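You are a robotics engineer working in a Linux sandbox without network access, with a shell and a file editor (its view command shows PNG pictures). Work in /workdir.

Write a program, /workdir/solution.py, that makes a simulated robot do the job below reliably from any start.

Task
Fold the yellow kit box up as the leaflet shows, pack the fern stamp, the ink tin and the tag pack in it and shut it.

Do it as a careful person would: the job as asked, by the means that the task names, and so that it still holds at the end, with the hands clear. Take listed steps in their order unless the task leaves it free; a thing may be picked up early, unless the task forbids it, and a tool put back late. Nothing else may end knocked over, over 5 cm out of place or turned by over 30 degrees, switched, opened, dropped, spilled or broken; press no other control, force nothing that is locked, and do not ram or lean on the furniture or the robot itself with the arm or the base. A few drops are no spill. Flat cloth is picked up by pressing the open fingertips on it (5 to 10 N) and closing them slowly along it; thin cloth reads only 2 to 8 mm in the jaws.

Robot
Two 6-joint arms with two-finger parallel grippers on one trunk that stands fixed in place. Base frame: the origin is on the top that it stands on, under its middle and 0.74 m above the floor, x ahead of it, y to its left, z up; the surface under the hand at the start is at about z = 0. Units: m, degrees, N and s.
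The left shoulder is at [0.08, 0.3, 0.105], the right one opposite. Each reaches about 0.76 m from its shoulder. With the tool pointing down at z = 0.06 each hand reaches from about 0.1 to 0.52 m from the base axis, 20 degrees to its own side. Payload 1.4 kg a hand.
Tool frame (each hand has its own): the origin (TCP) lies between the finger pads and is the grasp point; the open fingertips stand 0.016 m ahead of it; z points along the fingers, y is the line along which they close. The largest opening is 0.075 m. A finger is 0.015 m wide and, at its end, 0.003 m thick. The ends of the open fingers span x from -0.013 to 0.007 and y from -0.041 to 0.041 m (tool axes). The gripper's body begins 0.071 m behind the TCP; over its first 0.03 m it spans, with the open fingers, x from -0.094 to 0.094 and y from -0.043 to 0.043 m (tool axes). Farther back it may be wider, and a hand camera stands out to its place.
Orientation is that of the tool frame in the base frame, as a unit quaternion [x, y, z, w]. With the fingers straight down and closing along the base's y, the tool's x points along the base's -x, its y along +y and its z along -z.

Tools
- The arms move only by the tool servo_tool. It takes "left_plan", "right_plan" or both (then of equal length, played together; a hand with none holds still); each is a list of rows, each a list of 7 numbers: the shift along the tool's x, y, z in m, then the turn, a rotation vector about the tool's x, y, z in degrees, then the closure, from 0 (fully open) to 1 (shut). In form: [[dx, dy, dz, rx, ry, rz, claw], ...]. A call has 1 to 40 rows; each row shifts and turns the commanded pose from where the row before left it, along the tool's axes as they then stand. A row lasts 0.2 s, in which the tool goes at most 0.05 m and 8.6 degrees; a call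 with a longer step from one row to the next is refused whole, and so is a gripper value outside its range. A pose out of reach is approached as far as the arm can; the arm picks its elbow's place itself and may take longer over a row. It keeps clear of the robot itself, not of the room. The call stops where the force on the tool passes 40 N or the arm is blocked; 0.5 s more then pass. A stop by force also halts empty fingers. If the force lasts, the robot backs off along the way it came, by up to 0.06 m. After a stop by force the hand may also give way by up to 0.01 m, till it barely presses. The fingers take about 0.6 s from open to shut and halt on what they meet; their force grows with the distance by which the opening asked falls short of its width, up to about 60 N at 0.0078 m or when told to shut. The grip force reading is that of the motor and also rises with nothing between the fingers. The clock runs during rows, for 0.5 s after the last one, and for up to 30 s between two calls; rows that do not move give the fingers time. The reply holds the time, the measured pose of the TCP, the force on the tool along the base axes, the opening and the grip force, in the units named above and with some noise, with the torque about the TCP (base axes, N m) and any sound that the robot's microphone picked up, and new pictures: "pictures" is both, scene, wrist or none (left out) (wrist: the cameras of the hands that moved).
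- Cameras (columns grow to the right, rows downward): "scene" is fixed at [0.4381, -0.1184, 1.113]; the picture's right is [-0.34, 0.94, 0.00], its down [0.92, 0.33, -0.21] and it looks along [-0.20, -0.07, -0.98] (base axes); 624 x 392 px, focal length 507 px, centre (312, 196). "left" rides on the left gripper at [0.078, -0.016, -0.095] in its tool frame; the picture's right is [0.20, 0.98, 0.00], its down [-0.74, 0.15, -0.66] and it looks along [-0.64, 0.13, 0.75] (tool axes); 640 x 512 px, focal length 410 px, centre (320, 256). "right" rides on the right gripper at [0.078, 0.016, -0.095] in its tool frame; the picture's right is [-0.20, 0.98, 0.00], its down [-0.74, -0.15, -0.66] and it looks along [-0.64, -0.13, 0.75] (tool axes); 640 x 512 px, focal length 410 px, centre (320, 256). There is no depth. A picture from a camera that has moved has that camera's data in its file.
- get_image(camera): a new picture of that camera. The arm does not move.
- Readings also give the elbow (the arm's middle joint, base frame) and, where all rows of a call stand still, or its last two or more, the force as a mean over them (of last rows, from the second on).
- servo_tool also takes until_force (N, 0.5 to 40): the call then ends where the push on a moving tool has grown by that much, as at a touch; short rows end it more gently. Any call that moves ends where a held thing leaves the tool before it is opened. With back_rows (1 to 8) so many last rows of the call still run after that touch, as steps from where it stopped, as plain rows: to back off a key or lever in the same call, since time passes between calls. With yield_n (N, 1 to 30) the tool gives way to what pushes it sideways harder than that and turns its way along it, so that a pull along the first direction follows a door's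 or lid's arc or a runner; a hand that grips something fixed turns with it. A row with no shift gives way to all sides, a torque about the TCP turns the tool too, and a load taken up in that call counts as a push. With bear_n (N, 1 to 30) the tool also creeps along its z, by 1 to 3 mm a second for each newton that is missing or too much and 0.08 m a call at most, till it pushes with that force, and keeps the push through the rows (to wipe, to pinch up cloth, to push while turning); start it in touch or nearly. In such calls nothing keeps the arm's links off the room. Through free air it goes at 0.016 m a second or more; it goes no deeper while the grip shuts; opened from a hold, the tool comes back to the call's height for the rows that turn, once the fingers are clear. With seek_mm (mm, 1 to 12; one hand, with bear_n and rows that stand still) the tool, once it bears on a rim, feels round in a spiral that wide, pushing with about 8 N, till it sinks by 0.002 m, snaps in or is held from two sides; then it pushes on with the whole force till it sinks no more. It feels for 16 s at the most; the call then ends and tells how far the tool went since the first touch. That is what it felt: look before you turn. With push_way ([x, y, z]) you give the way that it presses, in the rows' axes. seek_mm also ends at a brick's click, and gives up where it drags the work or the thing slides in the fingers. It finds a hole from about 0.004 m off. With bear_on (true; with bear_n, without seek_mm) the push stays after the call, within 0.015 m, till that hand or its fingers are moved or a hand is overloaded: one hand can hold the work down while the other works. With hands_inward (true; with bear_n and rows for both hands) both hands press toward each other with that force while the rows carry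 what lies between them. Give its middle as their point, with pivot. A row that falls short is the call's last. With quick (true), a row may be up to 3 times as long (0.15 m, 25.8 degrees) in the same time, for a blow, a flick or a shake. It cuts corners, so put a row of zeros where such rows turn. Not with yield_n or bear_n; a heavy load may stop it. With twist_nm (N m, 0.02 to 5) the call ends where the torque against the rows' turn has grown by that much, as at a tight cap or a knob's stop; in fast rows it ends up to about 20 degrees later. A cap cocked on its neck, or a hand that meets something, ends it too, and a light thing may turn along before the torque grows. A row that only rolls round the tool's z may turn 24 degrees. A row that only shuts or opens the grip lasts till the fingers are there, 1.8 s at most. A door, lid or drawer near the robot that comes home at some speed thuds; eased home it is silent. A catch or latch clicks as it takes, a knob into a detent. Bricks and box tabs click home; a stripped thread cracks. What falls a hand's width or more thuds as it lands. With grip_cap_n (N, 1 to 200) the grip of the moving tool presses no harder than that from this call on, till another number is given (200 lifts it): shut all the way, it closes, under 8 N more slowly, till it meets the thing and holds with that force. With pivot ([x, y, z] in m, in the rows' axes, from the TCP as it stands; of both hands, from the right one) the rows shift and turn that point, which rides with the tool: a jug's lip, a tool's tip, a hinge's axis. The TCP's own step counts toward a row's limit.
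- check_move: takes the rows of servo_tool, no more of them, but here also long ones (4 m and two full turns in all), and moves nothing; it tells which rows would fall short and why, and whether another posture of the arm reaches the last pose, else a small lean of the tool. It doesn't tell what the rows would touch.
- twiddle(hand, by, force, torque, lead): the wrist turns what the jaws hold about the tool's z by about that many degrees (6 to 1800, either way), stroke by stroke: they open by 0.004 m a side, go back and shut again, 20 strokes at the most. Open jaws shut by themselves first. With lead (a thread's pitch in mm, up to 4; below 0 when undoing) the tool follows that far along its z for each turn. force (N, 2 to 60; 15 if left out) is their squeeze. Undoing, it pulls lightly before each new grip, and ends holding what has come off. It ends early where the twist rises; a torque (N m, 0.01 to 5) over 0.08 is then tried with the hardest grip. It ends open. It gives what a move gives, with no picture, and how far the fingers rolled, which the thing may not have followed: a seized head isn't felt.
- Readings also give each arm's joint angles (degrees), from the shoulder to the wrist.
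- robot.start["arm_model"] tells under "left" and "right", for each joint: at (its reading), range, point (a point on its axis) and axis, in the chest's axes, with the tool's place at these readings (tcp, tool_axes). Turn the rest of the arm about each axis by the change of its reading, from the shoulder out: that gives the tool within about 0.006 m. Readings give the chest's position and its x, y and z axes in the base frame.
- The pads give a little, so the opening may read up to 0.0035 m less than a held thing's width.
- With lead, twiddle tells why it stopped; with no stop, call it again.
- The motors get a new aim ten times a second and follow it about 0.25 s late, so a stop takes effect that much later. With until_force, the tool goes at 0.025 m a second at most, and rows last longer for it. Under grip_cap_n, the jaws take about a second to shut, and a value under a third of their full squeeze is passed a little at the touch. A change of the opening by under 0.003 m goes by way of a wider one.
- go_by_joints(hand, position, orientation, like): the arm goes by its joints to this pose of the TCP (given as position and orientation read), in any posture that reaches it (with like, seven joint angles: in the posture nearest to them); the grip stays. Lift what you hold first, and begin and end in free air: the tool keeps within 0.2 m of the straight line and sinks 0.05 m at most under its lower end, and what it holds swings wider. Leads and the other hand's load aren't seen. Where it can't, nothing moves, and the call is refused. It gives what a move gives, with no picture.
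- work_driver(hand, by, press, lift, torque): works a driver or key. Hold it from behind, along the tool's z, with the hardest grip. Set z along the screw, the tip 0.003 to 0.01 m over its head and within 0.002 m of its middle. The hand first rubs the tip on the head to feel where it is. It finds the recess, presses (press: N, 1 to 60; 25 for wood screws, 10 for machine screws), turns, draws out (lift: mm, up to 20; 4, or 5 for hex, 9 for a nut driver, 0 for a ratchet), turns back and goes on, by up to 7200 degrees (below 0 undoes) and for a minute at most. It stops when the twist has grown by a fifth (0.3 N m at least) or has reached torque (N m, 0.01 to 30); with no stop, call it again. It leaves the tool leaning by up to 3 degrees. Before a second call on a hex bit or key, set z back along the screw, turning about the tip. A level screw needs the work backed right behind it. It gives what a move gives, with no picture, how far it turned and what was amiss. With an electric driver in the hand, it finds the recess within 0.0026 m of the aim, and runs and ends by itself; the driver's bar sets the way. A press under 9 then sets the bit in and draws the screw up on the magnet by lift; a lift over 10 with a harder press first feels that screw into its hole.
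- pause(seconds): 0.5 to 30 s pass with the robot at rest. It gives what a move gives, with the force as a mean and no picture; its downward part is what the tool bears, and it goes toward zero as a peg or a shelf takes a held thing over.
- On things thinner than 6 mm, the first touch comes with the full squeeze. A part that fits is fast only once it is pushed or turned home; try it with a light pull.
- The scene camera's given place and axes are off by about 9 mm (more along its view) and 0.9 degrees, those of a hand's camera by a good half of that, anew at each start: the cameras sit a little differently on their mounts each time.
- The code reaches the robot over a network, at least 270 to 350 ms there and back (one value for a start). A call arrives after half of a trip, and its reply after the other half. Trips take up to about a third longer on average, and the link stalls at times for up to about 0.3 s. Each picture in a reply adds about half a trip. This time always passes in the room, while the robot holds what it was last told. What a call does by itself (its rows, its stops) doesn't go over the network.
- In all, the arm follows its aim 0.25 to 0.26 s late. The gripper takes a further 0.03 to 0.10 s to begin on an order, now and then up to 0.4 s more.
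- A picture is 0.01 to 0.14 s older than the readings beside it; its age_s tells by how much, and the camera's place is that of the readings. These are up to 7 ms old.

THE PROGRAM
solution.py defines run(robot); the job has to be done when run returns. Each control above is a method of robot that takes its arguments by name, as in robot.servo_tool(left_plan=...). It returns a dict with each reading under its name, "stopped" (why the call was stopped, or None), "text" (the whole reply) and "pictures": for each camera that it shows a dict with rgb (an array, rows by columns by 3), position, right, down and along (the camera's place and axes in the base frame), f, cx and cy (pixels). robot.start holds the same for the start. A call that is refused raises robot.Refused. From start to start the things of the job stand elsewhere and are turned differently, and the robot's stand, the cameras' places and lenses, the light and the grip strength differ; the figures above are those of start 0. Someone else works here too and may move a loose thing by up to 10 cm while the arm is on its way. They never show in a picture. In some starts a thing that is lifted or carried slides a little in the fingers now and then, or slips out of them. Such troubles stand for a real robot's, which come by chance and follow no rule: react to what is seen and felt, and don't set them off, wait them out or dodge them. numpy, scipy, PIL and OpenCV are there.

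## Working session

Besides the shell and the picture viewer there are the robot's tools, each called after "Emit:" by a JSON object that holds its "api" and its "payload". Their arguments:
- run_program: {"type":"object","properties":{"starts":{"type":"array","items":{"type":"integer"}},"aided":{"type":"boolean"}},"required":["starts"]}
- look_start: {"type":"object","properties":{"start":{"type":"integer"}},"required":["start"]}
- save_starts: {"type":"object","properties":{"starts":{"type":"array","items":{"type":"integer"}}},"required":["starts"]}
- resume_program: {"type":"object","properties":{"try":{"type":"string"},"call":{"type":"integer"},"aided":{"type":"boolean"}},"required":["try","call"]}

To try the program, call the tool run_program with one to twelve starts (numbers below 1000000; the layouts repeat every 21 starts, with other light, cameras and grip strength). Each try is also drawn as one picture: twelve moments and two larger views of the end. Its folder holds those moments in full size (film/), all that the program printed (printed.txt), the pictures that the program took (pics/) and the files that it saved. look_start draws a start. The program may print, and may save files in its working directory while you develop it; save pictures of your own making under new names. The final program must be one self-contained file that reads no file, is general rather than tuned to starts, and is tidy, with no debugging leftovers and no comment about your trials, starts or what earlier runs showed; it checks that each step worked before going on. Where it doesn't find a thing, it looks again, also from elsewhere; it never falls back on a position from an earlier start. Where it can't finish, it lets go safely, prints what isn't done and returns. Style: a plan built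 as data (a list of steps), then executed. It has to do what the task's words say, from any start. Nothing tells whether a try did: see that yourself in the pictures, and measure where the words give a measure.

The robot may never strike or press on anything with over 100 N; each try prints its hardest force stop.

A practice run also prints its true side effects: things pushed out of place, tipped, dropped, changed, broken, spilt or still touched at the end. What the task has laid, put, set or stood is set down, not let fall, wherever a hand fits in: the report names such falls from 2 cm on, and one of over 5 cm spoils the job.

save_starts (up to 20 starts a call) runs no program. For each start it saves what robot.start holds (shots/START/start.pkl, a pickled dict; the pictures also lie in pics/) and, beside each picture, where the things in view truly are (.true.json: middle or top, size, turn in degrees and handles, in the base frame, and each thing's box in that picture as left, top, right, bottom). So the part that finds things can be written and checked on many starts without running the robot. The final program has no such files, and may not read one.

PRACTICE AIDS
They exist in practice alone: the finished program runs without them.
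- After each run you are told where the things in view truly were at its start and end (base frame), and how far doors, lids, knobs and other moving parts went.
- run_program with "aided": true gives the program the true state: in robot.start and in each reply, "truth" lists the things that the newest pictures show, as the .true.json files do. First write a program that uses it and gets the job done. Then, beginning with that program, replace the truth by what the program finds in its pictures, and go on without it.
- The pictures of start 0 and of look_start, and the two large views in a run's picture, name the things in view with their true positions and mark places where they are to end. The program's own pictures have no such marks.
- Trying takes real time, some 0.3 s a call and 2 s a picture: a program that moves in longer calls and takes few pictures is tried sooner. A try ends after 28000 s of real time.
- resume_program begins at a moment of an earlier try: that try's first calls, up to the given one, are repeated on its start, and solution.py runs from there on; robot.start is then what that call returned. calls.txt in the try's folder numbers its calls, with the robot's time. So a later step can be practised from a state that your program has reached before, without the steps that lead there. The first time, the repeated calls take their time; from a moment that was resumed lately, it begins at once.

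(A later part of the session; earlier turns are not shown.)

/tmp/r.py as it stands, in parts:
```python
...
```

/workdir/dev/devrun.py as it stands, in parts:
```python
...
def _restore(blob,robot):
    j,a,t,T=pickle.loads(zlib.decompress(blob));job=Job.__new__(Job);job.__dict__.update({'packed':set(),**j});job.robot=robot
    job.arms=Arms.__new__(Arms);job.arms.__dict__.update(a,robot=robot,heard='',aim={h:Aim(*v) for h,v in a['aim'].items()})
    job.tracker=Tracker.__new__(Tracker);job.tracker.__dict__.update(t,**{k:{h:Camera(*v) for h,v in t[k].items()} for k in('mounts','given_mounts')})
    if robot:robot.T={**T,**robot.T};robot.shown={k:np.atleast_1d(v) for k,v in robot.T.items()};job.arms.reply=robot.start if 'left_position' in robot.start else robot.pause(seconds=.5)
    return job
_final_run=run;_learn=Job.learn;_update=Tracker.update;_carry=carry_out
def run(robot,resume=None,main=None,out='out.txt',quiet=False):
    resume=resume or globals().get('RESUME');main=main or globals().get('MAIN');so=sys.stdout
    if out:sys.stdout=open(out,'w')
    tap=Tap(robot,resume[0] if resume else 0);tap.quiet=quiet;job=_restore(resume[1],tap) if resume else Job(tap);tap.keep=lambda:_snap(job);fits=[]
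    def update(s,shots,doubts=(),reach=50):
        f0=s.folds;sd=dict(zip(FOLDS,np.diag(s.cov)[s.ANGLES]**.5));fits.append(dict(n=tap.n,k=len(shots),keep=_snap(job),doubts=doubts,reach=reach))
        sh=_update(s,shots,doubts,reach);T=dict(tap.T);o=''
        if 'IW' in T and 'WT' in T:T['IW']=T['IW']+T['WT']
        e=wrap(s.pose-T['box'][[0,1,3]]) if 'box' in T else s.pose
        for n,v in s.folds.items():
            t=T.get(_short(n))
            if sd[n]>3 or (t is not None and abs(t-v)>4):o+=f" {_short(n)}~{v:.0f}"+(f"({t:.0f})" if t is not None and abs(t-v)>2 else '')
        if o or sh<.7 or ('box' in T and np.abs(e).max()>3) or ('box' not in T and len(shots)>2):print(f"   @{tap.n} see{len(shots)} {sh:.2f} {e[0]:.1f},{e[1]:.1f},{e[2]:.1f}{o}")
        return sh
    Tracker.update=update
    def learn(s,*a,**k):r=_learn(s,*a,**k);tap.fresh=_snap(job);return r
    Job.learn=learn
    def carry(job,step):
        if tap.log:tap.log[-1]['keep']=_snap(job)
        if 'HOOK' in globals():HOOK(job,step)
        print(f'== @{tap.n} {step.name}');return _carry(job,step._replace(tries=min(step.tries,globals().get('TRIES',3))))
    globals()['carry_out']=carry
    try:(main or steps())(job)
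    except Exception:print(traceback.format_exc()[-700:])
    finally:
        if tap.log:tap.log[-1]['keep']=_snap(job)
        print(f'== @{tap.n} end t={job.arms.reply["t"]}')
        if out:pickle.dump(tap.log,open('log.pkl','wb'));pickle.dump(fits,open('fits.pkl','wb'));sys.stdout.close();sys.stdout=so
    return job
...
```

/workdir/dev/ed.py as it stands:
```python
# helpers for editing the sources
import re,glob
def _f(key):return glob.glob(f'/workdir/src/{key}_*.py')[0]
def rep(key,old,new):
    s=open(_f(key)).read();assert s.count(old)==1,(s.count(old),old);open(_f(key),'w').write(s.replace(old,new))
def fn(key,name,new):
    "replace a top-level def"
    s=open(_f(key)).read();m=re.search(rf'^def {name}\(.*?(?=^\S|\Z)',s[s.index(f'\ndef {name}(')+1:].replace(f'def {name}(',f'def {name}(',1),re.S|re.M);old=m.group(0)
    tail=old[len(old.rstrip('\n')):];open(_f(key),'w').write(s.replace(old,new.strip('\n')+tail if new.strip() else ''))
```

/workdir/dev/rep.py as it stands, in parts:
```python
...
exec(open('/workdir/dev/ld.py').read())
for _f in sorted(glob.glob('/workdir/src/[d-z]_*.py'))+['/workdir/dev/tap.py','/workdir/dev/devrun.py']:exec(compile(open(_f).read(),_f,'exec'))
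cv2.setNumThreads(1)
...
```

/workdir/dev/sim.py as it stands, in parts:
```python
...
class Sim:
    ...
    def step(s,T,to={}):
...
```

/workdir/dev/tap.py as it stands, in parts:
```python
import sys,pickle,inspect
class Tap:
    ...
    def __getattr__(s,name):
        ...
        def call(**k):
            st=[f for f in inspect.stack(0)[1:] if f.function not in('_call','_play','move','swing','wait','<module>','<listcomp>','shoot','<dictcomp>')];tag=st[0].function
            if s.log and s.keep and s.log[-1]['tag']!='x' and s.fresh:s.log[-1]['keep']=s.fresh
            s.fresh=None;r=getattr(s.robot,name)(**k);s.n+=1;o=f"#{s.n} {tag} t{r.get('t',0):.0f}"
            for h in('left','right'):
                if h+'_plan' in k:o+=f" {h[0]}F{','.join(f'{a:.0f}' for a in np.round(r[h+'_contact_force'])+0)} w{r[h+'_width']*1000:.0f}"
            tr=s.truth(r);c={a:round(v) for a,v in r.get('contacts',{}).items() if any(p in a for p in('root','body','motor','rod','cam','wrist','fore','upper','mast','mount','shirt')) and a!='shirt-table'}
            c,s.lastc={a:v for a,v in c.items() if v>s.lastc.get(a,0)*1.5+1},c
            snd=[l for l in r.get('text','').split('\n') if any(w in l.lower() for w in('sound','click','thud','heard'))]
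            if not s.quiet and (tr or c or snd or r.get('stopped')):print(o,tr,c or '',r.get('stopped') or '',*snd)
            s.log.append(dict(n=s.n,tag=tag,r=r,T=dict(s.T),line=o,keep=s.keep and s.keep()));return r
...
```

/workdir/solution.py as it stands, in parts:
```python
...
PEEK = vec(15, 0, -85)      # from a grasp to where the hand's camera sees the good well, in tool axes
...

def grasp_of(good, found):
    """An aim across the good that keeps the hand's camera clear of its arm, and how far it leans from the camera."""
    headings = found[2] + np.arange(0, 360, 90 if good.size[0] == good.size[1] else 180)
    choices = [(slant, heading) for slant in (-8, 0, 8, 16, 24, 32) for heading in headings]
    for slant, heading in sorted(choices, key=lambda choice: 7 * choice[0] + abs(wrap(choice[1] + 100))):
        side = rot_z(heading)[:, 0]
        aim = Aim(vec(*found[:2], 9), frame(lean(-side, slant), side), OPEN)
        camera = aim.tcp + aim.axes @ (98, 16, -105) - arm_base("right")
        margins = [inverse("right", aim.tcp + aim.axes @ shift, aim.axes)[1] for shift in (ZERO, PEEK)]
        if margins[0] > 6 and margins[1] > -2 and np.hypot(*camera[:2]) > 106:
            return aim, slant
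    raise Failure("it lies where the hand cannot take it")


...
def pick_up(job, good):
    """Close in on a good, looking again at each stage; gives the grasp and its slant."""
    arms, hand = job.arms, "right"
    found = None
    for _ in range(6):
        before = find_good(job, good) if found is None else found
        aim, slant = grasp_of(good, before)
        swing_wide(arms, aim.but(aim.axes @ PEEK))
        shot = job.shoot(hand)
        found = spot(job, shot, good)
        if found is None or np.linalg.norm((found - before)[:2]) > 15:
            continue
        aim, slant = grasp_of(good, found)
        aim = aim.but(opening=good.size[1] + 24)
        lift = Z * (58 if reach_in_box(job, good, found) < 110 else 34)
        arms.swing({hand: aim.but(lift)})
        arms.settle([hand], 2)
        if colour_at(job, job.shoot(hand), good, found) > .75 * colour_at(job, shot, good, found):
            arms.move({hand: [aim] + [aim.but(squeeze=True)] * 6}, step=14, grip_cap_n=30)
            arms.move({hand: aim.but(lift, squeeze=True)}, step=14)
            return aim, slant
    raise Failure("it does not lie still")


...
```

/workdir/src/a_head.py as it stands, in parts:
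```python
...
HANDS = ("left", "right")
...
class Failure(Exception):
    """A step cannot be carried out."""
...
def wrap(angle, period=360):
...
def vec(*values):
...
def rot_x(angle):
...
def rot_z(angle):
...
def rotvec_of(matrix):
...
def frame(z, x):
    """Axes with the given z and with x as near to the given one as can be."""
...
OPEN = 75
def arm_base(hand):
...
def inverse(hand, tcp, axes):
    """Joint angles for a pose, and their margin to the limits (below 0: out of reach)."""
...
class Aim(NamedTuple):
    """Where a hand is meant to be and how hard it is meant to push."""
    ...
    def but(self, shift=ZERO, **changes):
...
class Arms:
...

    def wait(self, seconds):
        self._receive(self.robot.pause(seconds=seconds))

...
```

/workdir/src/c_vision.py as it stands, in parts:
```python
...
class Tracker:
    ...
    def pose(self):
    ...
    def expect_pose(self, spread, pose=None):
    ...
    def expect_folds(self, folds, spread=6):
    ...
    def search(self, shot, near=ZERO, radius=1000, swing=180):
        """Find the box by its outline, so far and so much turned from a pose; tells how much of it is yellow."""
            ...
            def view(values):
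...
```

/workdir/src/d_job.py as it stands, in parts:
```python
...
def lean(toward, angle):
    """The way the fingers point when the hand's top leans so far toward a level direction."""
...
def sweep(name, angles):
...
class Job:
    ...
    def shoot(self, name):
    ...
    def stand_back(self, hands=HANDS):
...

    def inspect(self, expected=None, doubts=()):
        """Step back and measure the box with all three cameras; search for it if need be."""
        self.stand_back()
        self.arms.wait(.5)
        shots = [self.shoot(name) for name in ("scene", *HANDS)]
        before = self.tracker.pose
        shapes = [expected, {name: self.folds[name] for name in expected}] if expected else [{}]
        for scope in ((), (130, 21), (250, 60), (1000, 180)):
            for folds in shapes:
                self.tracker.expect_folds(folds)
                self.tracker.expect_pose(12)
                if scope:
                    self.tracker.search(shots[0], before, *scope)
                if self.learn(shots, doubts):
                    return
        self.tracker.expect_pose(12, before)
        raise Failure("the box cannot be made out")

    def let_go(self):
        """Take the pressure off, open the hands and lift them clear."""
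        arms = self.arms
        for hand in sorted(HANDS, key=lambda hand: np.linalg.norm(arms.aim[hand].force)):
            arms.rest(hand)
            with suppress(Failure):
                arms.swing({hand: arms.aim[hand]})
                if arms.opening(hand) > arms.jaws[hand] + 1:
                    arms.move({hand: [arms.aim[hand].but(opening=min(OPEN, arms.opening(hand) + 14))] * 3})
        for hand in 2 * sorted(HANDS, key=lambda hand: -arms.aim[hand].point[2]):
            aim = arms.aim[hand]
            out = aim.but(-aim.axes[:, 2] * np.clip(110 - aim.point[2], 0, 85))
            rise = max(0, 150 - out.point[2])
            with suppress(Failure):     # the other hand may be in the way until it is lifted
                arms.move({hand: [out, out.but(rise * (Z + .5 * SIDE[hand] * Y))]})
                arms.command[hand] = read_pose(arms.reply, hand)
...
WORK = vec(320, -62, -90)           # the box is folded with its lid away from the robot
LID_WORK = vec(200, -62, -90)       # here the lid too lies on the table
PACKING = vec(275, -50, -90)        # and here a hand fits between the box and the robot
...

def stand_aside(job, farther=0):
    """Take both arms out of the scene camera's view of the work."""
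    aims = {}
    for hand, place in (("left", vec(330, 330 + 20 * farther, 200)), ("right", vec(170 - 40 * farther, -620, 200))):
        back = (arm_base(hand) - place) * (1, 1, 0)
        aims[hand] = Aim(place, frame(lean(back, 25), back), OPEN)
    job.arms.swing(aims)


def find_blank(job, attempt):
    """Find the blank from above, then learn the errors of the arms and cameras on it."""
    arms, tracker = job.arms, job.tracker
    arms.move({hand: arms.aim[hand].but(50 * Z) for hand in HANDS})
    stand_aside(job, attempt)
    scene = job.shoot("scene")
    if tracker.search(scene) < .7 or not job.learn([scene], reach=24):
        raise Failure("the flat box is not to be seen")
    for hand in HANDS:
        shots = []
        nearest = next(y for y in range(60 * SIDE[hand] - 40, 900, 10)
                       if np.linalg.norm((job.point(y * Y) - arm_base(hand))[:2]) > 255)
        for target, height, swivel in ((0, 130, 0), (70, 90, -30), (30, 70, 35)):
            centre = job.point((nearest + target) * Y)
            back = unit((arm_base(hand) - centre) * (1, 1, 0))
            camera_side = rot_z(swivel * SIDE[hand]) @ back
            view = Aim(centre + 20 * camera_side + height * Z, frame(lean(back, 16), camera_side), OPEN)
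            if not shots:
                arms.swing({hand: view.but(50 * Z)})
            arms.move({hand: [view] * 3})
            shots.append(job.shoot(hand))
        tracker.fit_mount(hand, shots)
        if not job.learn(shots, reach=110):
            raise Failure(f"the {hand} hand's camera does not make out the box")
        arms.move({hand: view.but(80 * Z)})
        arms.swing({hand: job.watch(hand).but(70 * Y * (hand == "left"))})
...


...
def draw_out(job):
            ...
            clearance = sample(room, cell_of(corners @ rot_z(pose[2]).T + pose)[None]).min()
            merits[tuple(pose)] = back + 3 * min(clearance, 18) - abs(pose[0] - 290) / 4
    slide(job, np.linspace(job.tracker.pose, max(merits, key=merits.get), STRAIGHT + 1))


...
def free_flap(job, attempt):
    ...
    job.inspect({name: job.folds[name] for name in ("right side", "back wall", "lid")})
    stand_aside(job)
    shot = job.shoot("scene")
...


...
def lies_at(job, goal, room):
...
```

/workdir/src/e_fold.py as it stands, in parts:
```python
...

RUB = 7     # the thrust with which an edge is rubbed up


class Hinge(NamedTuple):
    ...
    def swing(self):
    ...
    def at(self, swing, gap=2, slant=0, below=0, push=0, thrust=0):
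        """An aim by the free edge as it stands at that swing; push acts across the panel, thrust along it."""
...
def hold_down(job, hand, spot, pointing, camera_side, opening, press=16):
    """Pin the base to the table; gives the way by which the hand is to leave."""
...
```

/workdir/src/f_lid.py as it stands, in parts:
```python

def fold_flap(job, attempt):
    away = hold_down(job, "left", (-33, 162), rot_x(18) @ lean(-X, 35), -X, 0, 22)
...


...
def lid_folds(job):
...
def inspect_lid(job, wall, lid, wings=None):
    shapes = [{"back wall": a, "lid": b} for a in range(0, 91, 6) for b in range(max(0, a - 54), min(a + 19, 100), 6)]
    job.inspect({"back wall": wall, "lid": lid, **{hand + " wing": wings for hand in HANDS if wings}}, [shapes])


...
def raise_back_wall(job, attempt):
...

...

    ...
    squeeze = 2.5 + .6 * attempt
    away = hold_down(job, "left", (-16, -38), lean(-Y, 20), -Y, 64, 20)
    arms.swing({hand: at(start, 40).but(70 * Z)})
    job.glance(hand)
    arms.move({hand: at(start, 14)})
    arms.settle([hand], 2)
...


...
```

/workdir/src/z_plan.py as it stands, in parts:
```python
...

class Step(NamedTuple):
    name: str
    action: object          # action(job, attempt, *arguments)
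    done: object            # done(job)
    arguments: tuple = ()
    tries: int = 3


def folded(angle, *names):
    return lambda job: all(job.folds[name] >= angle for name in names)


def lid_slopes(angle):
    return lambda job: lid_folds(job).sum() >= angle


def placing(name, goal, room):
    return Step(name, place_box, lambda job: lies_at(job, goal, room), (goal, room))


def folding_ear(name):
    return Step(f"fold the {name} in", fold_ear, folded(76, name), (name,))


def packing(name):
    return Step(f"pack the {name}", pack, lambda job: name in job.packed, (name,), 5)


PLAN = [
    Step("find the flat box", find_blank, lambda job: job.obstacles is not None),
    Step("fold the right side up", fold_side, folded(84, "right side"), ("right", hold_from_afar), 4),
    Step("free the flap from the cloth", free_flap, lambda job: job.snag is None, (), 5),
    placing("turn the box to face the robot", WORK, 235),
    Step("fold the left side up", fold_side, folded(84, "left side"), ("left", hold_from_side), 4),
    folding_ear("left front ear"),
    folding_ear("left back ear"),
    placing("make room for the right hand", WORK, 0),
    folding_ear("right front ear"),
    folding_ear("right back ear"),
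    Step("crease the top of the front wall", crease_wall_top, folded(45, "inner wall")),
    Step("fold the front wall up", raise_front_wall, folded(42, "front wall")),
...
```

```bash
cd /workdir; cat > /tmp/e.py <<'E'
exec(open('/workdir/dev/ed.py').read())
rep('a','''    def wait(self, seconds):''','''    def fits(self, hand, aim):
        """Whether the robot's own body leaves the hand room at an aim."""
        tcp, axes = self.command[hand]
        row = [*(axes.T @ (aim.tcp - tcp) / 1000).tolist(), *rotvec_of(axes.T @ aim.axes).tolist(), 0.]
        return "no clear posture" not in self.robot.check_move(**{hand + "_plan": [row]})["text"]

    def wait(self, seconds):''')
fn('g','grasp_of','''
def grasp_of(arms, good, found):
    """An aim across the good that keeps the hand clear of its arm's foot, and how far it leans from its camera."""
    headings = found[2] + np.arange(0, 360, 90 if good.size[0] == good.size[1] else 180)
    choices = {(slant, tip, heading): 7 * slant + 20 * abs(tip) + abs(wrap(heading + 100))
               for slant in range(-8, 33, 8) for tip in range(-10, 11, 5) for heading in headings}
    for slant, tip, heading in sorted(choices, key=choices.get):
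        side = rot_z(heading)[:, 0]
        aim = Aim(vec(*found[:2], 9 + abs(tip) / 6), frame(lean(-side, slant), side) @ rot_x(tip), OPEN)
        peek = aim.but(aim.axes @ PEEK)
        camera = aim.tcp + aim.axes @ (98, 16, -105) - arm_base("right")
        if inverse("right", aim.tcp, aim.axes)[1] > 6 and inverse("right", peek.tcp, aim.axes)[1] > -2 \\
                and np.hypot(*camera[:2]) > 106 and arms.fits("right", aim) and arms.fits("right", peek):
            return aim, slant
    raise Failure("it lies where the hand cannot take it")
''')
rep('g','grasp_of(good, before)','grasp_of(arms, good, before)')
rep('g','= grasp_of(good, found)','= grasp_of(arms, good, found)')
rep('d','back + 3 * min(clearance, 18) - abs(pose[0] - 290) / 4','back + 3 * min(clearance, 10) - abs(swivel) / 2 - max(0, abs(pose[0] - 285) - 55)')
rep('f','''    away = hold_down(job, "left", (-16, -38), lean(-Y, 20), -Y, 64, 20)
    arms.swing({hand: at(start, 40).but(70 * Z)})
''','''    arms.swing({hand: at(start, 40).but(70 * Z)})
    away = hold_down(job, "left", (-16, -38), lean(-Y - .8 * X, 24), -Y, 64, 20)
''')
# looking again from elsewhere, and recovery
rep('d','''        self.stand_back()
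        self.arms.wait(.5)
        shots = [self.shoot(name) for name in ("scene", *HANDS)]
        before = self.tracker.pose
        shapes = [expected, {name: self.folds[name] for name in expected}] if expected else [{}]
        for scope in ((), (130, 21), (250, 60), (1000, 180)):
            for folds in shapes:
                self.tracker.expect_folds(folds)
                self.tracker.expect_pose(12)
                if scope:
                    self.tracker.search(shots[0], before, *scope)
                if self.learn(shots, doubts):
                    return
        self.tracker.expect_pose(12, before)
        raise Failure("the box cannot be made out")
''','''        self.stand_back()
        self.arms.wait(.5)
        self.measure([self.shoot(name) for name in ("scene", *HANDS)], expected, doubts)

    def measure(self, shots, expected, doubts):
        """Fit the box to pictures, as expected or else as it was; search for it if need be."""
        before = self.tracker.pose
        shapes = [expected, {name: self.folds[name] for name in expected}] if expected else [{}]
        for scope in ((), (130, 21), (250, 60), (1000, 180)):
            for folds in shapes:
                self.tracker.expect_folds(folds)
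                self.tracker.expect_pose(12)
                if scope:
                    self.tracker.search(shots[0], before, *scope)
                if self.learn(shots, doubts):
                    return
        self.tracker.expect_pose(12, before)
        raise Failure("the box cannot be made out")

    def recover(self, doubts):
        """After a mishap, let go and see how the box is now, if need be with the arms out of the view."""
        self.let_go()
        if self.obstacles is None:
            return
        try:
            self.inspect(doubts=doubts)
        except Failure:
            self.stand_aside()
            self.measure([self.shoot("scene")], None, doubts)
            self.inspect(doubts=doubts)
''')
rep('d','"""Step back and measure the box with all three cameras; search for it if need be."""','"""Step back and measure the box with all three cameras."""')
fn('d','stand_aside','')
rep('d','''    def inspect(self''','''    def stand_aside(self, farther=0):
        """Take both arms out of the scene camera's view of the work."""
        aims = {}
        for hand, place in (("left", vec(330, 330 + 20 * farther, 200)), ("right", vec(170 - 40 * farther, -620, 200))):
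            back = (arm_base(hand) - place) * (1, 1, 0)
            aims[hand] = Aim(place, frame(lean(back, 25), back), OPEN)
        self.arms.swing(aims)

    def inspect(self''')
rep('d','stand_aside(job, attempt)','job.stand_aside(attempt)')
rep('d','stand_aside(job)','job.stand_aside()')
rep('f','''    shapes = [{"back wall": a, "lid": b} for a in range(0, 91, 6) for b in range(max(0, a - 54), min(a + 19, 100), 6)]
''','')
rep('f','if wings}}, [shapes])','if wings}}, [LID_SHAPES])')
rep('f','''def fold_flap(''','''# ---------------------------------------------------------------- the lid

LID_SHAPES = [{"back wall": a, "lid": b} for a in range(0, 91, 6) for b in range(max(0, a - 54), min(a + 19, 100), 6)]


def fold_flap(''')
s=open(_f('z')).read()
a=s.index('class Step');b=s.index('def run(')
s=s[:a]+'''class Step(NamedTuple):
    name: str
    action: object          # action(job, attempt, *arguments)
    done: object            # done(job)
    arguments: tuple = ()
    shapes: object = ({},)  # the folds in which a mishap may leave the box
    tries: int = 4


def folded(angle, *names):
    return lambda job: all(job.folds[name] >= angle for name in names)


def lid_slopes(angle, wings=0):
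    return lambda job: lid_folds(job).sum() >= angle and folded(wings, "left wing", "right wing")(job)


def folding(name, action, panel, angle, *arguments):
    return Step(name.format(panel), action, folded(angle, panel), arguments, sweep(panel, range(-32, 120, 4)))


def placing(name, goal, room):
    return Step(name, place_box, lambda job: lies_at(job, goal, room), (goal, room))


def packing(name):
    return Step(f"pack the {name}", pack, lambda job: name in job.packed, (name,), tries=5)


PLAN = [
    Step("find the flat box", find_blank, lambda job: job.obstacles is not None, tries=3),
    folding("fold the {} up", fold_side, "right side", 84, "right", hold_from_afar),
    Step("free the flap from the cloth", free_flap, lambda job: job.snag is None, tries=5),
    placing("turn the box to face the robot", WORK, 235),
    folding("fold the {} up", fold_side, "left side", 84, "left", hold_from_side),
    folding("fold the {} in", fold_ear, "left front ear", 76, "left front ear"),
    folding("fold the {} in", fold_ear, "left back ear", 76, "left back ear"),
    placing("make room for the right hand", WORK, 0),
    folding("fold the {} in", fold_ear, "right front ear", 76, "right front ear"),
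    folding("fold the {} in", fold_ear, "right back ear", 76, "right back ear"),
    Step("crease the top of the front wall", crease_wall_top, folded(45, "inner wall"), shapes=FRONT_SHAPES),
    Step("fold the front wall up", raise_front_wall, folded(42, "front wall"), shapes=FRONT_SHAPES),
    Step("roll the front wall over", roll_over, folded(82, "front wall"), shapes=FRONT_SHAPES),
    placing("draw the lid onto the table", LID_WORK, 225),
    folding("crease the {}", fold_flap, "flap", 82),
    folding("crease the {}", fold_wing, "left wing", 48, "left"),
    folding("crease the {}", fold_wing, "right wing", 48, "right"),
    placing("make room before the box", PACKING, 160),
    Step("fold the back wall up", raise_back_wall, folded(37, "back wall"), shapes=LID_SHAPES),
    packing("fern stamp"),
    packing("ink tin"),
    packing("tag pack"),
    Step("tuck the wings in", tuck_wings, lid_slopes(112, 77), shapes=LID_SHAPES),
    Step("shut the lid", shut_lid, lid_slopes(176), shapes=LID_SHAPES),
]


def carry_out(job, step):
    """Try a step till it is seen to be done; tells whether it is."""
    mishaps = Failure, job.robot.Refused
    for attempt in range(step.tries):
        if step.done(job):
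            return True
        try:
            step.action(job, attempt, *step.arguments)
        except mishaps as mishap:
            print(f"{step.name}: {mishap}")
            try:
                job.recover([step.shapes])
            except mishaps as worse:
                print(f"{step.name}: {worse}")
                return False
    return step.done(job)


'''+s[b:]
open(_f('z'),'w').write(s)
rep('e','''RUB = 7     # the thrust with which an edge is rubbed up
''','''RUB = 7     # the thrust with which an edge is rubbed up
FRONT_SHAPES = [{"front wall": a, "inner wall": b} for a in range(0, 71, 10) for b in range(0, 151, 15)]
''')
E
python3 /tmp/e.py; sed -i "s/{'packed':set(),/{'packed':set(),'snag':None,/" dev/devrun.py; python3 /tmp/r.py 2>&1 | cut -c1-260; sed -n '/def support/,/def update/p' src/c_vision.py; sed -n '/def reset/,/def camera/p' src/c_vision.py
```

```text
[ 298. -145.    8.] 1 n 2226 heap [243. 276.   0.] [243. -98.  -1.] tug leanl -13 ; tug leanr -3 
[ 347. -177.   28.] 2 n 2598 heap [240. 255.   0.] [ 259. -148.   16.] take_wall leanr -4 ; tug leanl -12 ; tug leanr -4 
[ 318. -260.   11.] 6 n 2426 heap [333. 195.   0.] [ 307. -201.   11.] tug leanr -6 ; tug leanl -7 
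[ 247. -177.    8.] 8 n 2206 heap [240. 246.   0.] [ 191. -121.   -1.] tug caml 104 ; tug leanr -6 ; tug leanl -12 
[ 294. -229.   14.] 9 n 2407 heap [318. 183.   0.] [ 264. -174.   11.] tug leanr -7 ; tug leanl -7 
[ 242. -187.   11.] 12 n 2562 heap [261. 228.   0.] [ 167. -134.   -1.] tug leanr -3 ; tug leanl -10 
[ 228. -202.  -25.] 16 n 2452 heap [246. 237.   0.] [ 231. -159.  -28.] tug leanl -13 ; tug leanr -6 
[ 245. -217.   -4.] 17 n 2610 heap [249. 252.   0.] [ 217. -153.  -10.] tug leanr -5 ; tug leanl -12 
[ 283. -173.    8.] 22 n 2127 heap [231. 261.   0.] [ 228. -126.   -1.] tug leanr -6 ; tug leanl -15 
[ 260. -149.    5.] 29 n 2173 heap [276. 282.   0.] [223. -90.  -1.] tug leanl -10 
[ 276. -193.   16.] 30 n 1927 heap [261. 201.   0.] [ 228. -143.   10.] tug leanr -6 ; tug leanl -8 
[ 233. -176.   12.] 33 n 2557 heap [249. 237.   0.] [ 157. -124.   -0.] tug caml 109 ; tug leanr -5 ; tug leanl -11 
 (275, -50, -90) 
 (275, -50, -90) 
 (275, -105, -90) 
 (275, -105, -90) 
    def support(self, shots, state):
        """How well the pictures bear out a state, by its edges and by its area."""
        total = 0
        for shot in shots:
            camera, folds = self.box_view(shot, state)
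            edges = box_edges(shot, camera, folds)
            belief, places = card_steps(shot, edges, 6)
            found = np.minimum(1, 1.5 * (belief * np.exp(-.5 * (places / 2.2) ** 2)).max(1, initial=0))
            total += edges.weights @ (found - .3 * (edges.kinds != SHADE))
            area = camera.cover(shot.light.shape, panel_corners(folds)) > shot.hidden
            total += (shot.yellow[area] - .5).sum() / 60
        return total

    def update(self, shots, doubts=(), reach=50):
    def reset(self, indices, values, spread):
        self.state[indices] = values
        self.cov[indices] = 0
        self.cov[:, indices] = 0
        self.cov[indices, indices] = np.square(spread)

    def expect_pose(self, spread, pose=None):
        self.reset(self.BOX, self.pose if pose is None else pose, (spread, spread, spread / 3))

    def expect_folds(self, folds, spread=6):
        for name, angle in folds.items():
            self.reset(self.ANGLES[FOLDS.index(name)], angle, spread)

    def camera(self, shot, state=None, error=np.zeros(6)):
```

```bash
cd /workdir; python3 - <<'E'
s=open('dev/tap.py').read()
s=s.replace("import sys,pickle,inspect","import sys,pickle,inspect,time\n_T0=time.time()")
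s=s.replace("            st=[f for","            if time.time()-_T0>60*globals().get('LIMIT',65):raise RuntimeError('real time limit')\n            st=[f for")
open('dev/tap.py','w').write(s)
s=open('dev/devrun.py').read()
s=s.replace("globals().get('TRIES',3)","globals().get('TRIES',5)").replace("print(f'== @{tap.n} {step.name}')","print(f'== @{tap.n} {step.name} [{(time.time()-_T0)/60:.0f}m]')")
open('dev/devrun.py','w').write(s)
E
python3 dev/b.py; cat s
```

```text
#!/bin/bash
# summary of a run: failures and the last step
cd /workdir; for d in runs/$1*; do echo "$d: $(grep '^== ' $d/out.txt | tail -2 | cut -c4-50 | tr '\n' ' ')"; grep -v -E '^(#|   @|== )' $d/out.txt | cut -c1-150 | uniq -c | head -${2:-8}; done
```

Emit:
{"api": "run_program", "payload": {"starts": [0,1,2,3,4,5,6,8,9,10,12,19], "aided": true}}

```text
start 0: the program ran to its end; ended at 1336 s after 618 calls; force stops 1, the hardest at 40 N; side effects: none; picture: runs/075_start0/film.png
truly, at the start (base frame, m): yellow kit box middle [0.222, -0.215, 0.002], turned 14.0 degrees; fern stamp middle [0.366, -0.485, 0.015], turned 89.0 degrees; yellow kit box inside top [0.222, -0.214, 0.003], turned 14.0 degrees; ink tin middle [0.278, -0.484, 0.015], turned 89.0 degrees; tag pack middle [0.19, -0.483, 0.015], turned 89.0 degrees; orange t-shirt middle [0.325, -0.644, 0.032], its own corners (two of the hem, then the upper outer ends) [[0.293, -0.622, 0.001], [0.293, -0.642, 0.003], [0.341, -0.734, 0.001], [0.261, -0.582, 0.006]], the middle of its top edge [0.436, -0.61, 0.004], 21% lying open; folded teal t-shirt middle [0.075, -0.675, 0.031], turned 91.0 degrees; yellow t-shirt middle [0.3, 0.184, 0.032], its own corners (two of the hem, then the upper outer ends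) [[0.332, 0.162, 0.001], [0.332, 0.182, 0.003], [0.284, 0.274, 0.001], [0.364, 0.122, 0.006]], the middle of its top edge [0.189, 0.15, 0.004], 21% lying open; folded teal t-shirt middle [0.065, -0.679, 0.01], turned 89.0 degrees; goods board middle [0.278, -0.484, 0.003], turned 89.0 degrees; yellow kit box inner wall middle [0.261, -0.366, 0.002], turned to 0.0 degrees (shut 90.0, open 0.0); yellow kit box left front ear middle [0.141, -0.342, 0.002], turned to -0.0 degrees (shut 90.0, open 0.0); yellow kit box wall top middle [0.254, -0.339, 0.002], turned to -0.0 degrees (shut 90.0, open 0.0); yellow kit box front wall middle [0.247, -0.313, 0.002], turned to -0.0 degrees (shut 90.0, open 0.0); baren cover middle [0.175, -0.935, 0.011], turned 90.0 degrees; yellow kit box right lid wing middle [0.27, 0.003, 0.002], turned to 0.0 degrees (shut 90.0, open 0.0)
truly, at the end (base frame, m): yellow kit box middle [0.278, -0.048, 0.002], turned -89.0 degrees; fern stamp middle [0.366, -0.485, 0.015], turned 89.0 degrees; yellow kit box inside top [0.279, -0.047, 0.003], turned -89.0 degrees; ink tin middle [0.278, -0.484, 0.015], turned 89.0 degrees; tag pack middle [0.19, -0.483, 0.015], turned 89.0 degrees; yellow t-shirt middle [0.3, 0.184, 0.032], its own corners (two of the hem, then the upper outer ends) [[0.332, 0.162, 0.001], [0.332, 0.182, 0.003], [0.284, 0.274, 0.001], [0.364, 0.122, 0.006]], the middle of its top edge [0.188, 0.15, 0.004], 21% lying open; yellow kit box right side middle [0.28, -0.134, 0.026], turned to 89.7 degrees (shut 90.0, open 0.0); yellow kit box wall top middle [0.204, -0.049, 0.049], turned to 93.4 degrees (shut 90.0, open 0.0); yellow kit box left side middle [0.276, 0.039, 0.026], turned to 89.7 degrees (shut 90.0, open 0.0); yellow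 kit box front wall middle [0.201, -0.049, 0.026], turned to 89.4 degrees (shut 90.0, open 0.0); yellow kit box inner wall middle [0.208, -0.049, 0.025], turned to 85.7 degrees (shut 90.0, open 0.0); yellow kit box left front ear middle [0.203, 0.008, 0.026], turned to 89.6 degrees (shut 90.0, open 0.0); yellow kit box right back ear middle [0.351, -0.105, 0.026], turned to 92.3 degrees (shut 90.0, open 0.0); yellow kit box left back ear middle [0.352, 0.014, 0.026], turned to 85.6 degrees (shut 90.0, open 0.0); yellow kit box back wall middle [0.378, -0.045, 0.002], turned to 0.0 degrees (shut 90.0, open 0.0); yellow kit box left lid wing middle [0.475, 0.046, 0.019], turned to 68.5 degrees (shut 90.0, open 0.0)
truly, parts that move: yellow kit box inner wall turns from 90 (shut) to 0 (open) degrees: 0 at the start, -0.4 to 111.9 on the way, 85.7 at the end; yellow kit box left front ear turns from 90 (shut) to 0 (open) degrees: -0 at the start, -70.7 to 142.4 on the way, 89.6 at the end; yellow kit box wall top turns from 90 (shut) to 0 (open) degrees: -0 at the start, -0 to 97.8 on the way, 93.4 at the end; yellow kit box front wall turns from 90 (shut) to 0 (open) degrees: -0 at the start, -0 to 90.5 on the way, 89.4 at the end; yellow kit box right lid wing turns from 90 (shut) to 0 (open) degrees: 0 at the start, 0 to 106.4 on the way, 61.1 at the end; yellow kit box lid flap turns from 90 (shut) to 0 (open) degrees: 0 at the start, 0 to 155.7 on the way, 91 at the end; yellow kit box back wall turns from 90 (shut) to 0 (open) degrees: -0 at the start, -2.1 to 0.5 on the way, 0 at the end; yellow kit box left back ear turns from 90 (shut) to 0 (open) degrees: 0 at the start, -70.6 to 152.3 on the way, 85.6 at the end

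start 1: the program ran to its end; ended at 244 s after 129 calls; force stops 0; side effects: none; picture: runs/075_start1/film.png
truly, at the start (base frame, m): yellow kit box middle [0.241, -0.12, 0.002], turned -1.0 degrees; fern stamp middle [0.327, -0.405, 0.015], turned 101.0 degrees; yellow kit box inside top [0.241, -0.118, 0.003], turned -1.0 degrees; ink tin middle [0.24, -0.422, 0.015], turned 101.0 degrees; tag pack middle [0.154, -0.438, 0.015], turned 101.0 degrees; orange t-shirt middle [0.275, -0.594, 0.032], its own corners (two of the hem, then the upper outer ends) [[0.243, -0.572, 0.001], [0.243, -0.592, 0.003], [0.291, -0.684, 0.001], [0.211, -0.532, 0.006]], the middle of its top edge [0.386, -0.56, 0.004], 21% lying open; folded teal t-shirt middle [0.025, -0.625, 0.031], turned 91.0 degrees; yellow t-shirt middle [0.25, 0.234, 0.032], its own corners (two of the hem, then the upper outer ends) [[0.282, 0.212, 0.001], [0.282, 0.232, 0.003], [0.234, 0.324, 0.001], [0.314, 0.173, 0.007]], the middle of its top edge [0.139, 0.2, 0.004], 21% lying open; folded teal t-shirt middle [0.015, -0.629, 0.01], turned 89.0 degrees; goods board middle [0.24, -0.422, 0.003], turned 101.0 degrees; yellow kit box lid flap middle [0.246, 0.167, 0.004], turned to 0.0 degrees (shut 90.0, open 0.0); yellow kit box right lid wing middle [0.345, 0.078, 0.003], turned to -0.0 degrees (shut 90.0, open 0.0); yellow kit box lid middle [0.244, 0.076, 0.003], turned to 0.4 degrees (shut 90.0, open 0.0); yellow kit box inner wall middle [0.239, -0.275, 0.002], turned to 0.0 degrees (shut 90.0, open 0.0); yellow kit box wall top middle [0.239, -0.248, 0.002], turned to 0.0 degrees (shut 90.0, open 0.0); yellow kit box right back ear middle [0.353, -0.021, 0.002], turned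 to 0.0 degrees (shut 90.0, open 0.0)
truly, at the end (base frame, m): yellow kit box middle [0.241, -0.126, 0.002], turned -1.0 degrees; fern stamp middle [0.327, -0.405, 0.015], turned 101.0 degrees; yellow kit box inside top [0.241, -0.124, 0.003], turned -1.0 degrees; ink tin middle [0.24, -0.422, 0.015], turned 101.0 degrees; yellow kit box lid middle [0.245, 0.07, 0.003], turned to 0.3 degrees (shut 90.0, open 0.0); yellow kit box left front ear middle [0.128, -0.226, 0.002], turned to -0.0 degrees (shut 90.0, open 0.0); yellow kit box left lid wing middle [0.145, 0.076, 0.003], turned to -0.0 degrees (shut 90.0, open 0.0); yellow kit box inner wall middle [0.237, -0.281, 0.002], turned to 0.0 degrees (shut 90.0, open 0.0); yellow kit box wall top middle [0.237, -0.254, 0.002], turned to 0.0 degrees (shut 90.0, open 0.0); yellow kit box front wall middle [0.238, -0.227, 0.002], turned to 0.1 degrees (shut 90.0, open 0.0); yellow kit box lid flap middle [0.248, 0.161, 0.004], turned to 0.0 degrees (shut 90.0, open 0.0); yellow kit box back wall middle [0.243, -0.025, 0.002], turned to 0.4 degrees (shut 90.0, open 0.0); yellow kit box left back ear middle [0.133, -0.023, 0.002], turned to 0.2 degrees (shut 90.0, open 0.0); yellow t-shirt middle [0.25, 0.233, 0.032], its own corners (two of the hem, then the upper outer ends) [[0.282, 0.212, 0.001], [0.282, 0.231, 0.003], [0.234, 0.324, 0.001], [0.317, 0.168, 0.008]], the middle of its top edge [0.138, 0.2, 0.004], 21% lying open; yellow kit box left side middle [0.13, -0.123, 0.002], turned to 0.2 degrees (shut 90.0, open 0.0); yellow kit box right lid wing middle [0.346, 0.071, 0.003], turned to -0.0 degrees (shut 90.0, open 0.0)
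truly, parts that move: yellow kit box lid flap turns from 90 (shut) to 0 (open) degrees: 0 at the start, 0 to 0 on the way, 0 at the end; yellow kit box right lid wing turns from 90 (shut) to 0 (open) degrees: -0 at the start, -0 to -0 on the way, -0 at the end; yellow kit box lid turns from 90 (shut) to 0 (open) degrees: 0.4 at the start, 0.3 to 0.5 on the way, 0.3 at the end; yellow kit box inner wall turns from 90 (shut) to 0 (open) degrees: 0 at the start, 0 to 0 on the way, 0 at the end; yellow kit box wall top turns from 90 (shut) to 0 (open) degrees: 0 at the start, 0 to 0 on the way, 0 at the end; yellow kit box right back ear turns from 90 (shut) to 0 (open) degrees: 0 at the start, 0 to 0.1 on the way, 0.1 at the end; yellow kit box left lid wing turns from 90 (shut) to 0 (open) degrees: -0 at the start, -0 to -0 on the way, -0 at the end; yellow kit box back wall turns from 90 (shut) to 0 (open) degrees: 0.3 at the start, 0.3 to 0.4 on the way, 0.4 at the end

start 2: the program ran to its end; ended at 1331 s after 604 calls; force stops 0; side effects: none; picture: runs/075_start2/film.png
truly, at the start (base frame, m): yellow kit box middle [0.263, -0.157, 0.002], turned 16.0 degrees; fern stamp middle [0.325, -0.439, 0.015], turned 84.0 degrees; yellow kit box inside top [0.262, -0.155, 0.003], turned 16.0 degrees; ink tin middle [0.237, -0.429, 0.015], turned 84.0 degrees; tag pack middle [0.15, -0.42, 0.015], turned 84.0 degrees; orange t-shirt middle [0.272, -0.601, 0.03], its own corners (two of the hem, then the upper outer ends) [[0.243, -0.572, 0.001], [0.243, -0.592, 0.003], [0.291, -0.685, 0.001], [0.211, -0.532, 0.006]], the middle of its top edge [0.385, -0.557, 0.006], 21% lying open; yellow t-shirt middle [0.25, 0.234, 0.032], its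 own corners (two of the hem, then the upper outer ends) [[0.282, 0.212, 0.001], [0.282, 0.232, 0.003], [0.234, 0.324, 0.001], [0.314, 0.172, 0.006]], the middle of its top edge [0.139, 0.2, 0.004], 21% lying open; folded teal t-shirt middle [0.025, -0.625, 0.031], turned 91.0 degrees; baren knob middle [0.155, -0.78, 0.017], turned -90.0 degrees; folded teal t-shirt middle [0.015, -0.629, 0.01], turned 89.0 degrees; goods board middle [0.237, -0.429, 0.003], turned 84.0 degrees; yellow kit box right lid wing middle [0.303, 0.062, 0.002], turned to 0.0 degrees (shut 90.0, open 0.0); baren cover middle [0.125, -0.885, 0.011], turned 90.0 degrees; yellow kit box lid flap middle [0.182, 0.119, 0.002], turned to 0.0 degrees (shut 90.0, open 0.0); yellow kit box lid middle [0.208, 0.031, 0.002], turned to 0.0 degrees (shut 90.0, open 0.0); yellow kit box right back ear middle [0.341, -0.03, 0.002], turned to -0.0 degrees (shut 90.0, open 0.0)
truly, at the end (base frame, m): yellow kit box middle [0.282, -0.041, 0.002], turned -87.0 degrees; fern stamp middle [0.325, -0.439, 0.015], turned 84.0 degrees; yellow kit box inside top [0.284, -0.041, 0.003], turned -87.0 degrees; ink tin middle [0.237, -0.429, 0.015], turned 84.0 degrees; tag pack middle [0.15, -0.42, 0.015], turned 84.0 degrees; yellow t-shirt middle [0.25, 0.234, 0.032], its own corners (two of the hem, then the upper outer ends) [[0.282, 0.212, 0.001], [0.282, 0.232, 0.003], [0.234, 0.324, 0.001], [0.314, 0.172, 0.006]], the middle of its top edge [0.139, 0.2, 0.004], 21% lying open; yellow kit box left side middle [0.279, 0.045, 0.026], turned to 90.5 degrees (shut 90.0, open 0.0); yellow kit box wall top middle [0.209, -0.045, 0.049], turned to 92.0 degrees (shut 90.0, open 0.0); yellow kit box right side middle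 [0.286, -0.128, 0.026], turned to 89.4 degrees (shut 90.0, open 0.0); yellow kit box left front ear middle [0.207, 0.012, 0.025], turned to 89.6 degrees (shut 90.0, open 0.0); yellow kit box front wall middle [0.206, -0.045, 0.026], turned to 89.4 degrees (shut 90.0, open 0.0); yellow kit box inner wall middle [0.213, -0.044, 0.026], turned to 87.2 degrees (shut 90.0, open 0.0); yellow kit box left back ear middle [0.353, 0.021, 0.025], turned to 89.2 degrees (shut 90.0, open 0.0); yellow kit box right back ear middle [0.36, -0.098, 0.026], turned to 86.9 degrees (shut 90.0, open 0.0); yellow kit box back wall middle [0.383, -0.037, 0.003], turned to 2.9 degrees (shut 90.0, open 0.0); goods board middle [0.237, -0.429, 0.003], turned 84.0 degrees
truly, parts that move: yellow kit box right lid wing turns from 90 (shut) to 0 (open) degrees: 0 at the start, 0 to 102.7 on the way, 58.8 at the end; yellow kit box lid flap turns from 90 (shut) to 0 (open) degrees: 0 at the start, 0 to 167.9 on the way, 99.1 at the end; yellow kit box lid turns from 90 (shut) to 0 (open) degrees: 0 at the start, -2.7 to 0.1 on the way, -2.7 at the end; yellow kit box right back ear turns from 90 (shut) to 0 (open) degrees: -0 at the start, -30.8 to 150.7 on the way, 86.9 at the end; yellow kit box left front ear turns from 90 (shut) to 0 (open) degrees: -0 at the start, -71.9 to 147.8 on the way, 89.6 at the end; yellow kit box back wall turns from 90 (shut) to 0 (open) degrees: -0 at the start, -1.8 to 2.9 on the way, 2.9 at the end; yellow kit box left back ear turns from 90 (shut) to 0 (open) degrees: -0 at the start, -71.8 to 154.6 on the way, 89.2 at the end; yellow kit box left side turns from 90 (shut) to 0 (open) degrees: -0 at the start, -0 to 158.9 on the way, 90.5 at the end

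start 3: the program ran to its end; ended at 1628 s after 764 calls; force stops 0; side effects: none; picture: runs/075_start3/film.png
truly, at the start (base frame, m): yellow kit box middle [0.303, -0.188, 0.002], turned -14.0 degrees; fern stamp middle [0.338, -0.431, 0.015], turned 91.0 degrees; yellow kit box inside top [0.304, -0.186, 0.003], turned -14.0 degrees; ink tin middle [0.25, -0.433, 0.015], turned 91.0 degrees; tag pack middle [0.162, -0.435, 0.015], turned 91.0 degrees; orange t-shirt middle [0.273, -0.599, 0.031], its own corners (two of the hem, then the upper outer ends) [[0.243, -0.572, 0.001], [0.243, -0.592, 0.003], [0.291, -0.685, 0.001], [0.211, -0.532, 0.006]], the middle of its top edge [0.386, -0.558, 0.005], 21% lying open; yellow t-shirt middle [0.25, 0.234, 0.032], its own corners (two of the hem, then the upper outer ends) [[0.282, 0.212, 0.001], [0.282, 0.232, 0.003], [0.234, 0.324, 0.001], [0.314, 0.172, 0.006]], the middle of its top edge [0.139, 0.2, 0.004], 21% lying open; baren knob middle [0.155, -0.78, 0.017], turned -90.0 degrees; folded teal t-shirt middle [0.025, -0.625, 0.031], turned 91.0 degrees; yellow kit box lid flap middle [0.373, 0.091, 0.002], turned to 0.0 degrees (shut 90.0, open 0.0); goods board middle [0.25, -0.433, 0.003], turned 91.0 degrees; baren cover middle [0.125, -0.885, 0.011], turned 90.0 degrees; yellow kit box lid middle [0.351, 0.003, 0.002], turned to 0.0 degrees (shut 90.0, open 0.0); yellow kit box left lid wing middle [0.254, 0.03, 0.002], turned to 0.0 degrees (shut 90.0, open 0.0); yellow kit box inner wall middle [0.265, -0.338, 0.002], turned to 0.0 degrees (shut 90.0, open 0.0); yellow kit box right lid wing middle [0.449, -0.019, 0.002], turned to 0.0 degrees (shut 90.0, open 0.0)
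truly, at the end (base frame, m): yellow kit box middle [0.27, -0.051, 0.002], turned -88.0 degrees; fern stamp middle [0.338, -0.433, 0.015], turned 91.0 degrees; yellow kit box inside top [0.272, -0.051, 0.003], turned -88.0 degrees; ink tin middle [0.25, -0.435, 0.015], turned 91.0 degrees; tag pack middle [0.162, -0.436, 0.015], turned 91.0 degrees; yellow t-shirt middle [0.25, 0.234, 0.032], its own corners (two of the hem, then the upper outer ends) [[0.282, 0.212, 0.001], [0.282, 0.232, 0.003], [0.234, 0.324, 0.001], [0.314, 0.172, 0.006]], the middle of its top edge [0.139, 0.2, 0.004], 21% lying open; yellow kit box left side middle [0.267, 0.035, 0.026], turned to 89.2 degrees (shut 90.0, open 0.0); yellow kit box right side middle [0.273, -0.138, 0.026], turned to 89.5 degrees (shut 90.0, open 0.0); yellow kit box wall top middle [0.196, -0.054, 0.05], turned to 90.9 degrees (shut 90.0, open 0.0); yellow kit box left front ear middle [0.195, 0.004, 0.026], turned to 89.6 degrees (shut 90.0, open 0.0); yellow kit box front wall middle [0.193, -0.054, 0.026], turned to 89.4 degrees (shut 90.0, open 0.0); yellow kit box inner wall middle [0.2, -0.054, 0.026], turned to 88.3 degrees (shut 90.0, open 0.0); yellow kit box left back ear middle [0.343, 0.011, 0.026], turned to 86.8 degrees (shut 90.0, open 0.0); yellow kit box right back ear middle [0.344, -0.109, 0.026], turned to 91.4 degrees (shut 90.0, open 0.0); yellow kit box back wall middle [0.371, -0.048, 0.002], turned to 1.1 degrees (shut 90.0, open 0.0); goods board middle [0.25, -0.435, 0.003], turned 91.0 degrees
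truly, parts that move: yellow kit box lid flap turns from 90 (shut) to 0 (open) degrees: 0 at the start, 0 to 168.2 on the way, 98.6 at the end; yellow kit box lid turns from 90 (shut) to 0 (open) degrees: 0 at the start, -2 to 0.1 on the way, -2 at the end; yellow kit box left lid wing turns from 90 (shut) to 0 (open) degrees: 0 at the start, 0 to 117.8 on the way, 67.7 at the end; yellow kit box inner wall turns from 90 (shut) to 0 (open) degrees: 0 at the start, -0.6 to 112.5 on the way, 88.3 at the end; yellow kit box right lid wing turns from 90 (shut) to 0 (open) degrees: 0 at the start, 0 to 108.1 on the way, 62.1 at the end; yellow kit box wall top turns from 90 (shut) to 0 (open) degrees: -0 at the start, -0 to 104.6 on the way, 90.9 at the end; yellow kit box back wall turns from 90 (shut) to 0 (open) degrees: -0 at the start, -1.4 to 1.1 on the way, 1.1 at the end; yellow kit box left side turns from 90 (shut) to 0 (open) degrees: 0 at the start, 0 to 148.1 on the way, 89.2 at the end

start 4: the program ran to its end; ended at 1252 s after 579 calls; force stops 0; side effects: none; picture: runs/075_start4/film.png
truly, at the start (base frame, m): yellow kit box middle [0.292, -0.131, 0.002], turned 27.0 degrees; fern stamp middle [0.355, -0.437, 0.015], turned 76.0 degrees; yellow kit box inside top [0.291, -0.129, 0.003], turned 27.0 degrees; ink tin middle [0.269, -0.416, 0.015], turned 76.0 degrees; tag pack middle [0.184, -0.394, 0.015], turned 76.0 degrees; orange t-shirt middle [0.275, -0.596, 0.031], its own corners (two of the hem, then the upper outer ends) [[0.243, -0.572, 0.001], [0.243, -0.592, 0.003], [0.291, -0.684, 0.001], [0.211, -0.532, 0.006]], the middle of its top edge [0.387, -0.56, 0.004], 21% lying open; yellow t-shirt middle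 [0.25, 0.234, 0.032], its own corners (two of the hem, then the upper outer ends) [[0.282, 0.212, 0.001], [0.282, 0.232, 0.003], [0.234, 0.324, 0.001], [0.314, 0.172, 0.006]], the middle of its top edge [0.139, 0.2, 0.004], 21% lying open; baren knob middle [0.155, -0.78, 0.017], turned -90.0 degrees; folded teal t-shirt middle [0.025, -0.625, 0.031], turned 91.0 degrees; folded teal t-shirt middle [0.015, -0.629, 0.01], turned 89.0 degrees; yellow kit box right lid wing middle [0.291, 0.092, 0.002], turned to 0.0 degrees (shut 90.0, open 0.0); goods board middle [0.269, -0.416, 0.003], turned 76.0 degrees; baren cover middle [0.125, -0.885, 0.011], turned 90.0 degrees; yellow kit box lid flap middle [0.161, 0.125, 0.002], turned to 0.0 degrees (shut 90.0, open 0.0); yellow kit box right back ear middle [0.345, 0.009, 0.002], turned to 0.0 degrees (shut 90.0, open 0.0); yellow kit box lid middle [0.203, 0.044, 0.002], turned to 0.0 degrees (shut 90.0, open 0.0)
truly, at the end (base frame, m): yellow kit box middle [0.28, -0.052, 0.002], turned -87.0 degrees; fern stamp middle [0.355, -0.437, 0.015], turned 76.0 degrees; yellow kit box inside top [0.282, -0.052, 0.003], turned -87.0 degrees; ink tin middle [0.269, -0.416, 0.015], turned 76.0 degrees; tag pack middle [0.184, -0.394, 0.015], turned 76.0 degrees; yellow t-shirt middle [0.25, 0.234, 0.032], its own corners (two of the hem, then the upper outer ends) [[0.282, 0.212, 0.001], [0.282, 0.232, 0.003], [0.234, 0.324, 0.001], [0.314, 0.172, 0.006]], the middle of its top edge [0.139, 0.2, 0.004], 21% lying open; yellow kit box wall top middle [0.207, -0.056, 0.05], turned to 89.0 degrees (shut 90.0, open 0.0); yellow kit box right side middle [0.284, -0.138, 0.026], turned to 91.0 degrees (shut 90.0, open 0.0); yellow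 kit box left side middle [0.276, 0.034, 0.026], turned to 89.5 degrees (shut 90.0, open 0.0); yellow kit box front wall middle [0.203, -0.056, 0.026], turned to 89.4 degrees (shut 90.0, open 0.0); yellow kit box inner wall middle [0.211, -0.056, 0.026], turned to 90.1 degrees (shut 90.0, open 0.0); yellow kit box left front ear middle [0.204, 0.002, 0.026], turned to 89.6 degrees (shut 90.0, open 0.0); yellow kit box left back ear middle [0.35, 0.011, 0.026], turned to 90.2 degrees (shut 90.0, open 0.0); yellow kit box right back ear middle [0.355, -0.108, 0.025], turned to 91.1 degrees (shut 90.0, open 0.0); goods board middle [0.269, -0.416, 0.003], turned 76.0 degrees; yellow kit box back wall middle [0.381, -0.048, 0.002], turned to 1.6 degrees (shut 90.0, open 0.0)
truly, parts that move: yellow kit box right lid wing turns from 90 (shut) to 0 (open) degrees: 0 at the start, 0 to 107.8 on the way, 61.9 at the end; yellow kit box lid flap turns from 90 (shut) to 0 (open) degrees: 0 at the start, 0 to 144.5 on the way, 83.8 at the end; yellow kit box right back ear turns from 90 (shut) to 0 (open) degrees: 0 at the start, -73.6 to 157.3 on the way, 91.1 at the end; yellow kit box lid turns from 90 (shut) to 0 (open) degrees: 0 at the start, -2 to 0.1 on the way, -2 at the end; yellow kit box back wall turns from 90 (shut) to 0 (open) degrees: -0 at the start, -2.3 to 1.7 on the way, 1.6 at the end; yellow kit box left side turns from 90 (shut) to 0 (open) degrees: 0 at the start, 0 to 155.1 on the way, 89.5 at the end; yellow kit box right side turns from 90 (shut) to 0 (open) degrees: 0 at the start, 0 to 159.4 on the way, 91 at the end; yellow kit box left back ear turns from 90 (shut) to 0 (open) degrees: 0 at the start, -58.2 to 155.9 on the way, 90.2 at the end

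start 5: the program ran to its end; ended at 215 s after 104 calls; force stops 0; side effects: tee yellow on the floor; tee yellow was pushed out of place; picture: runs/075_start5/film.png
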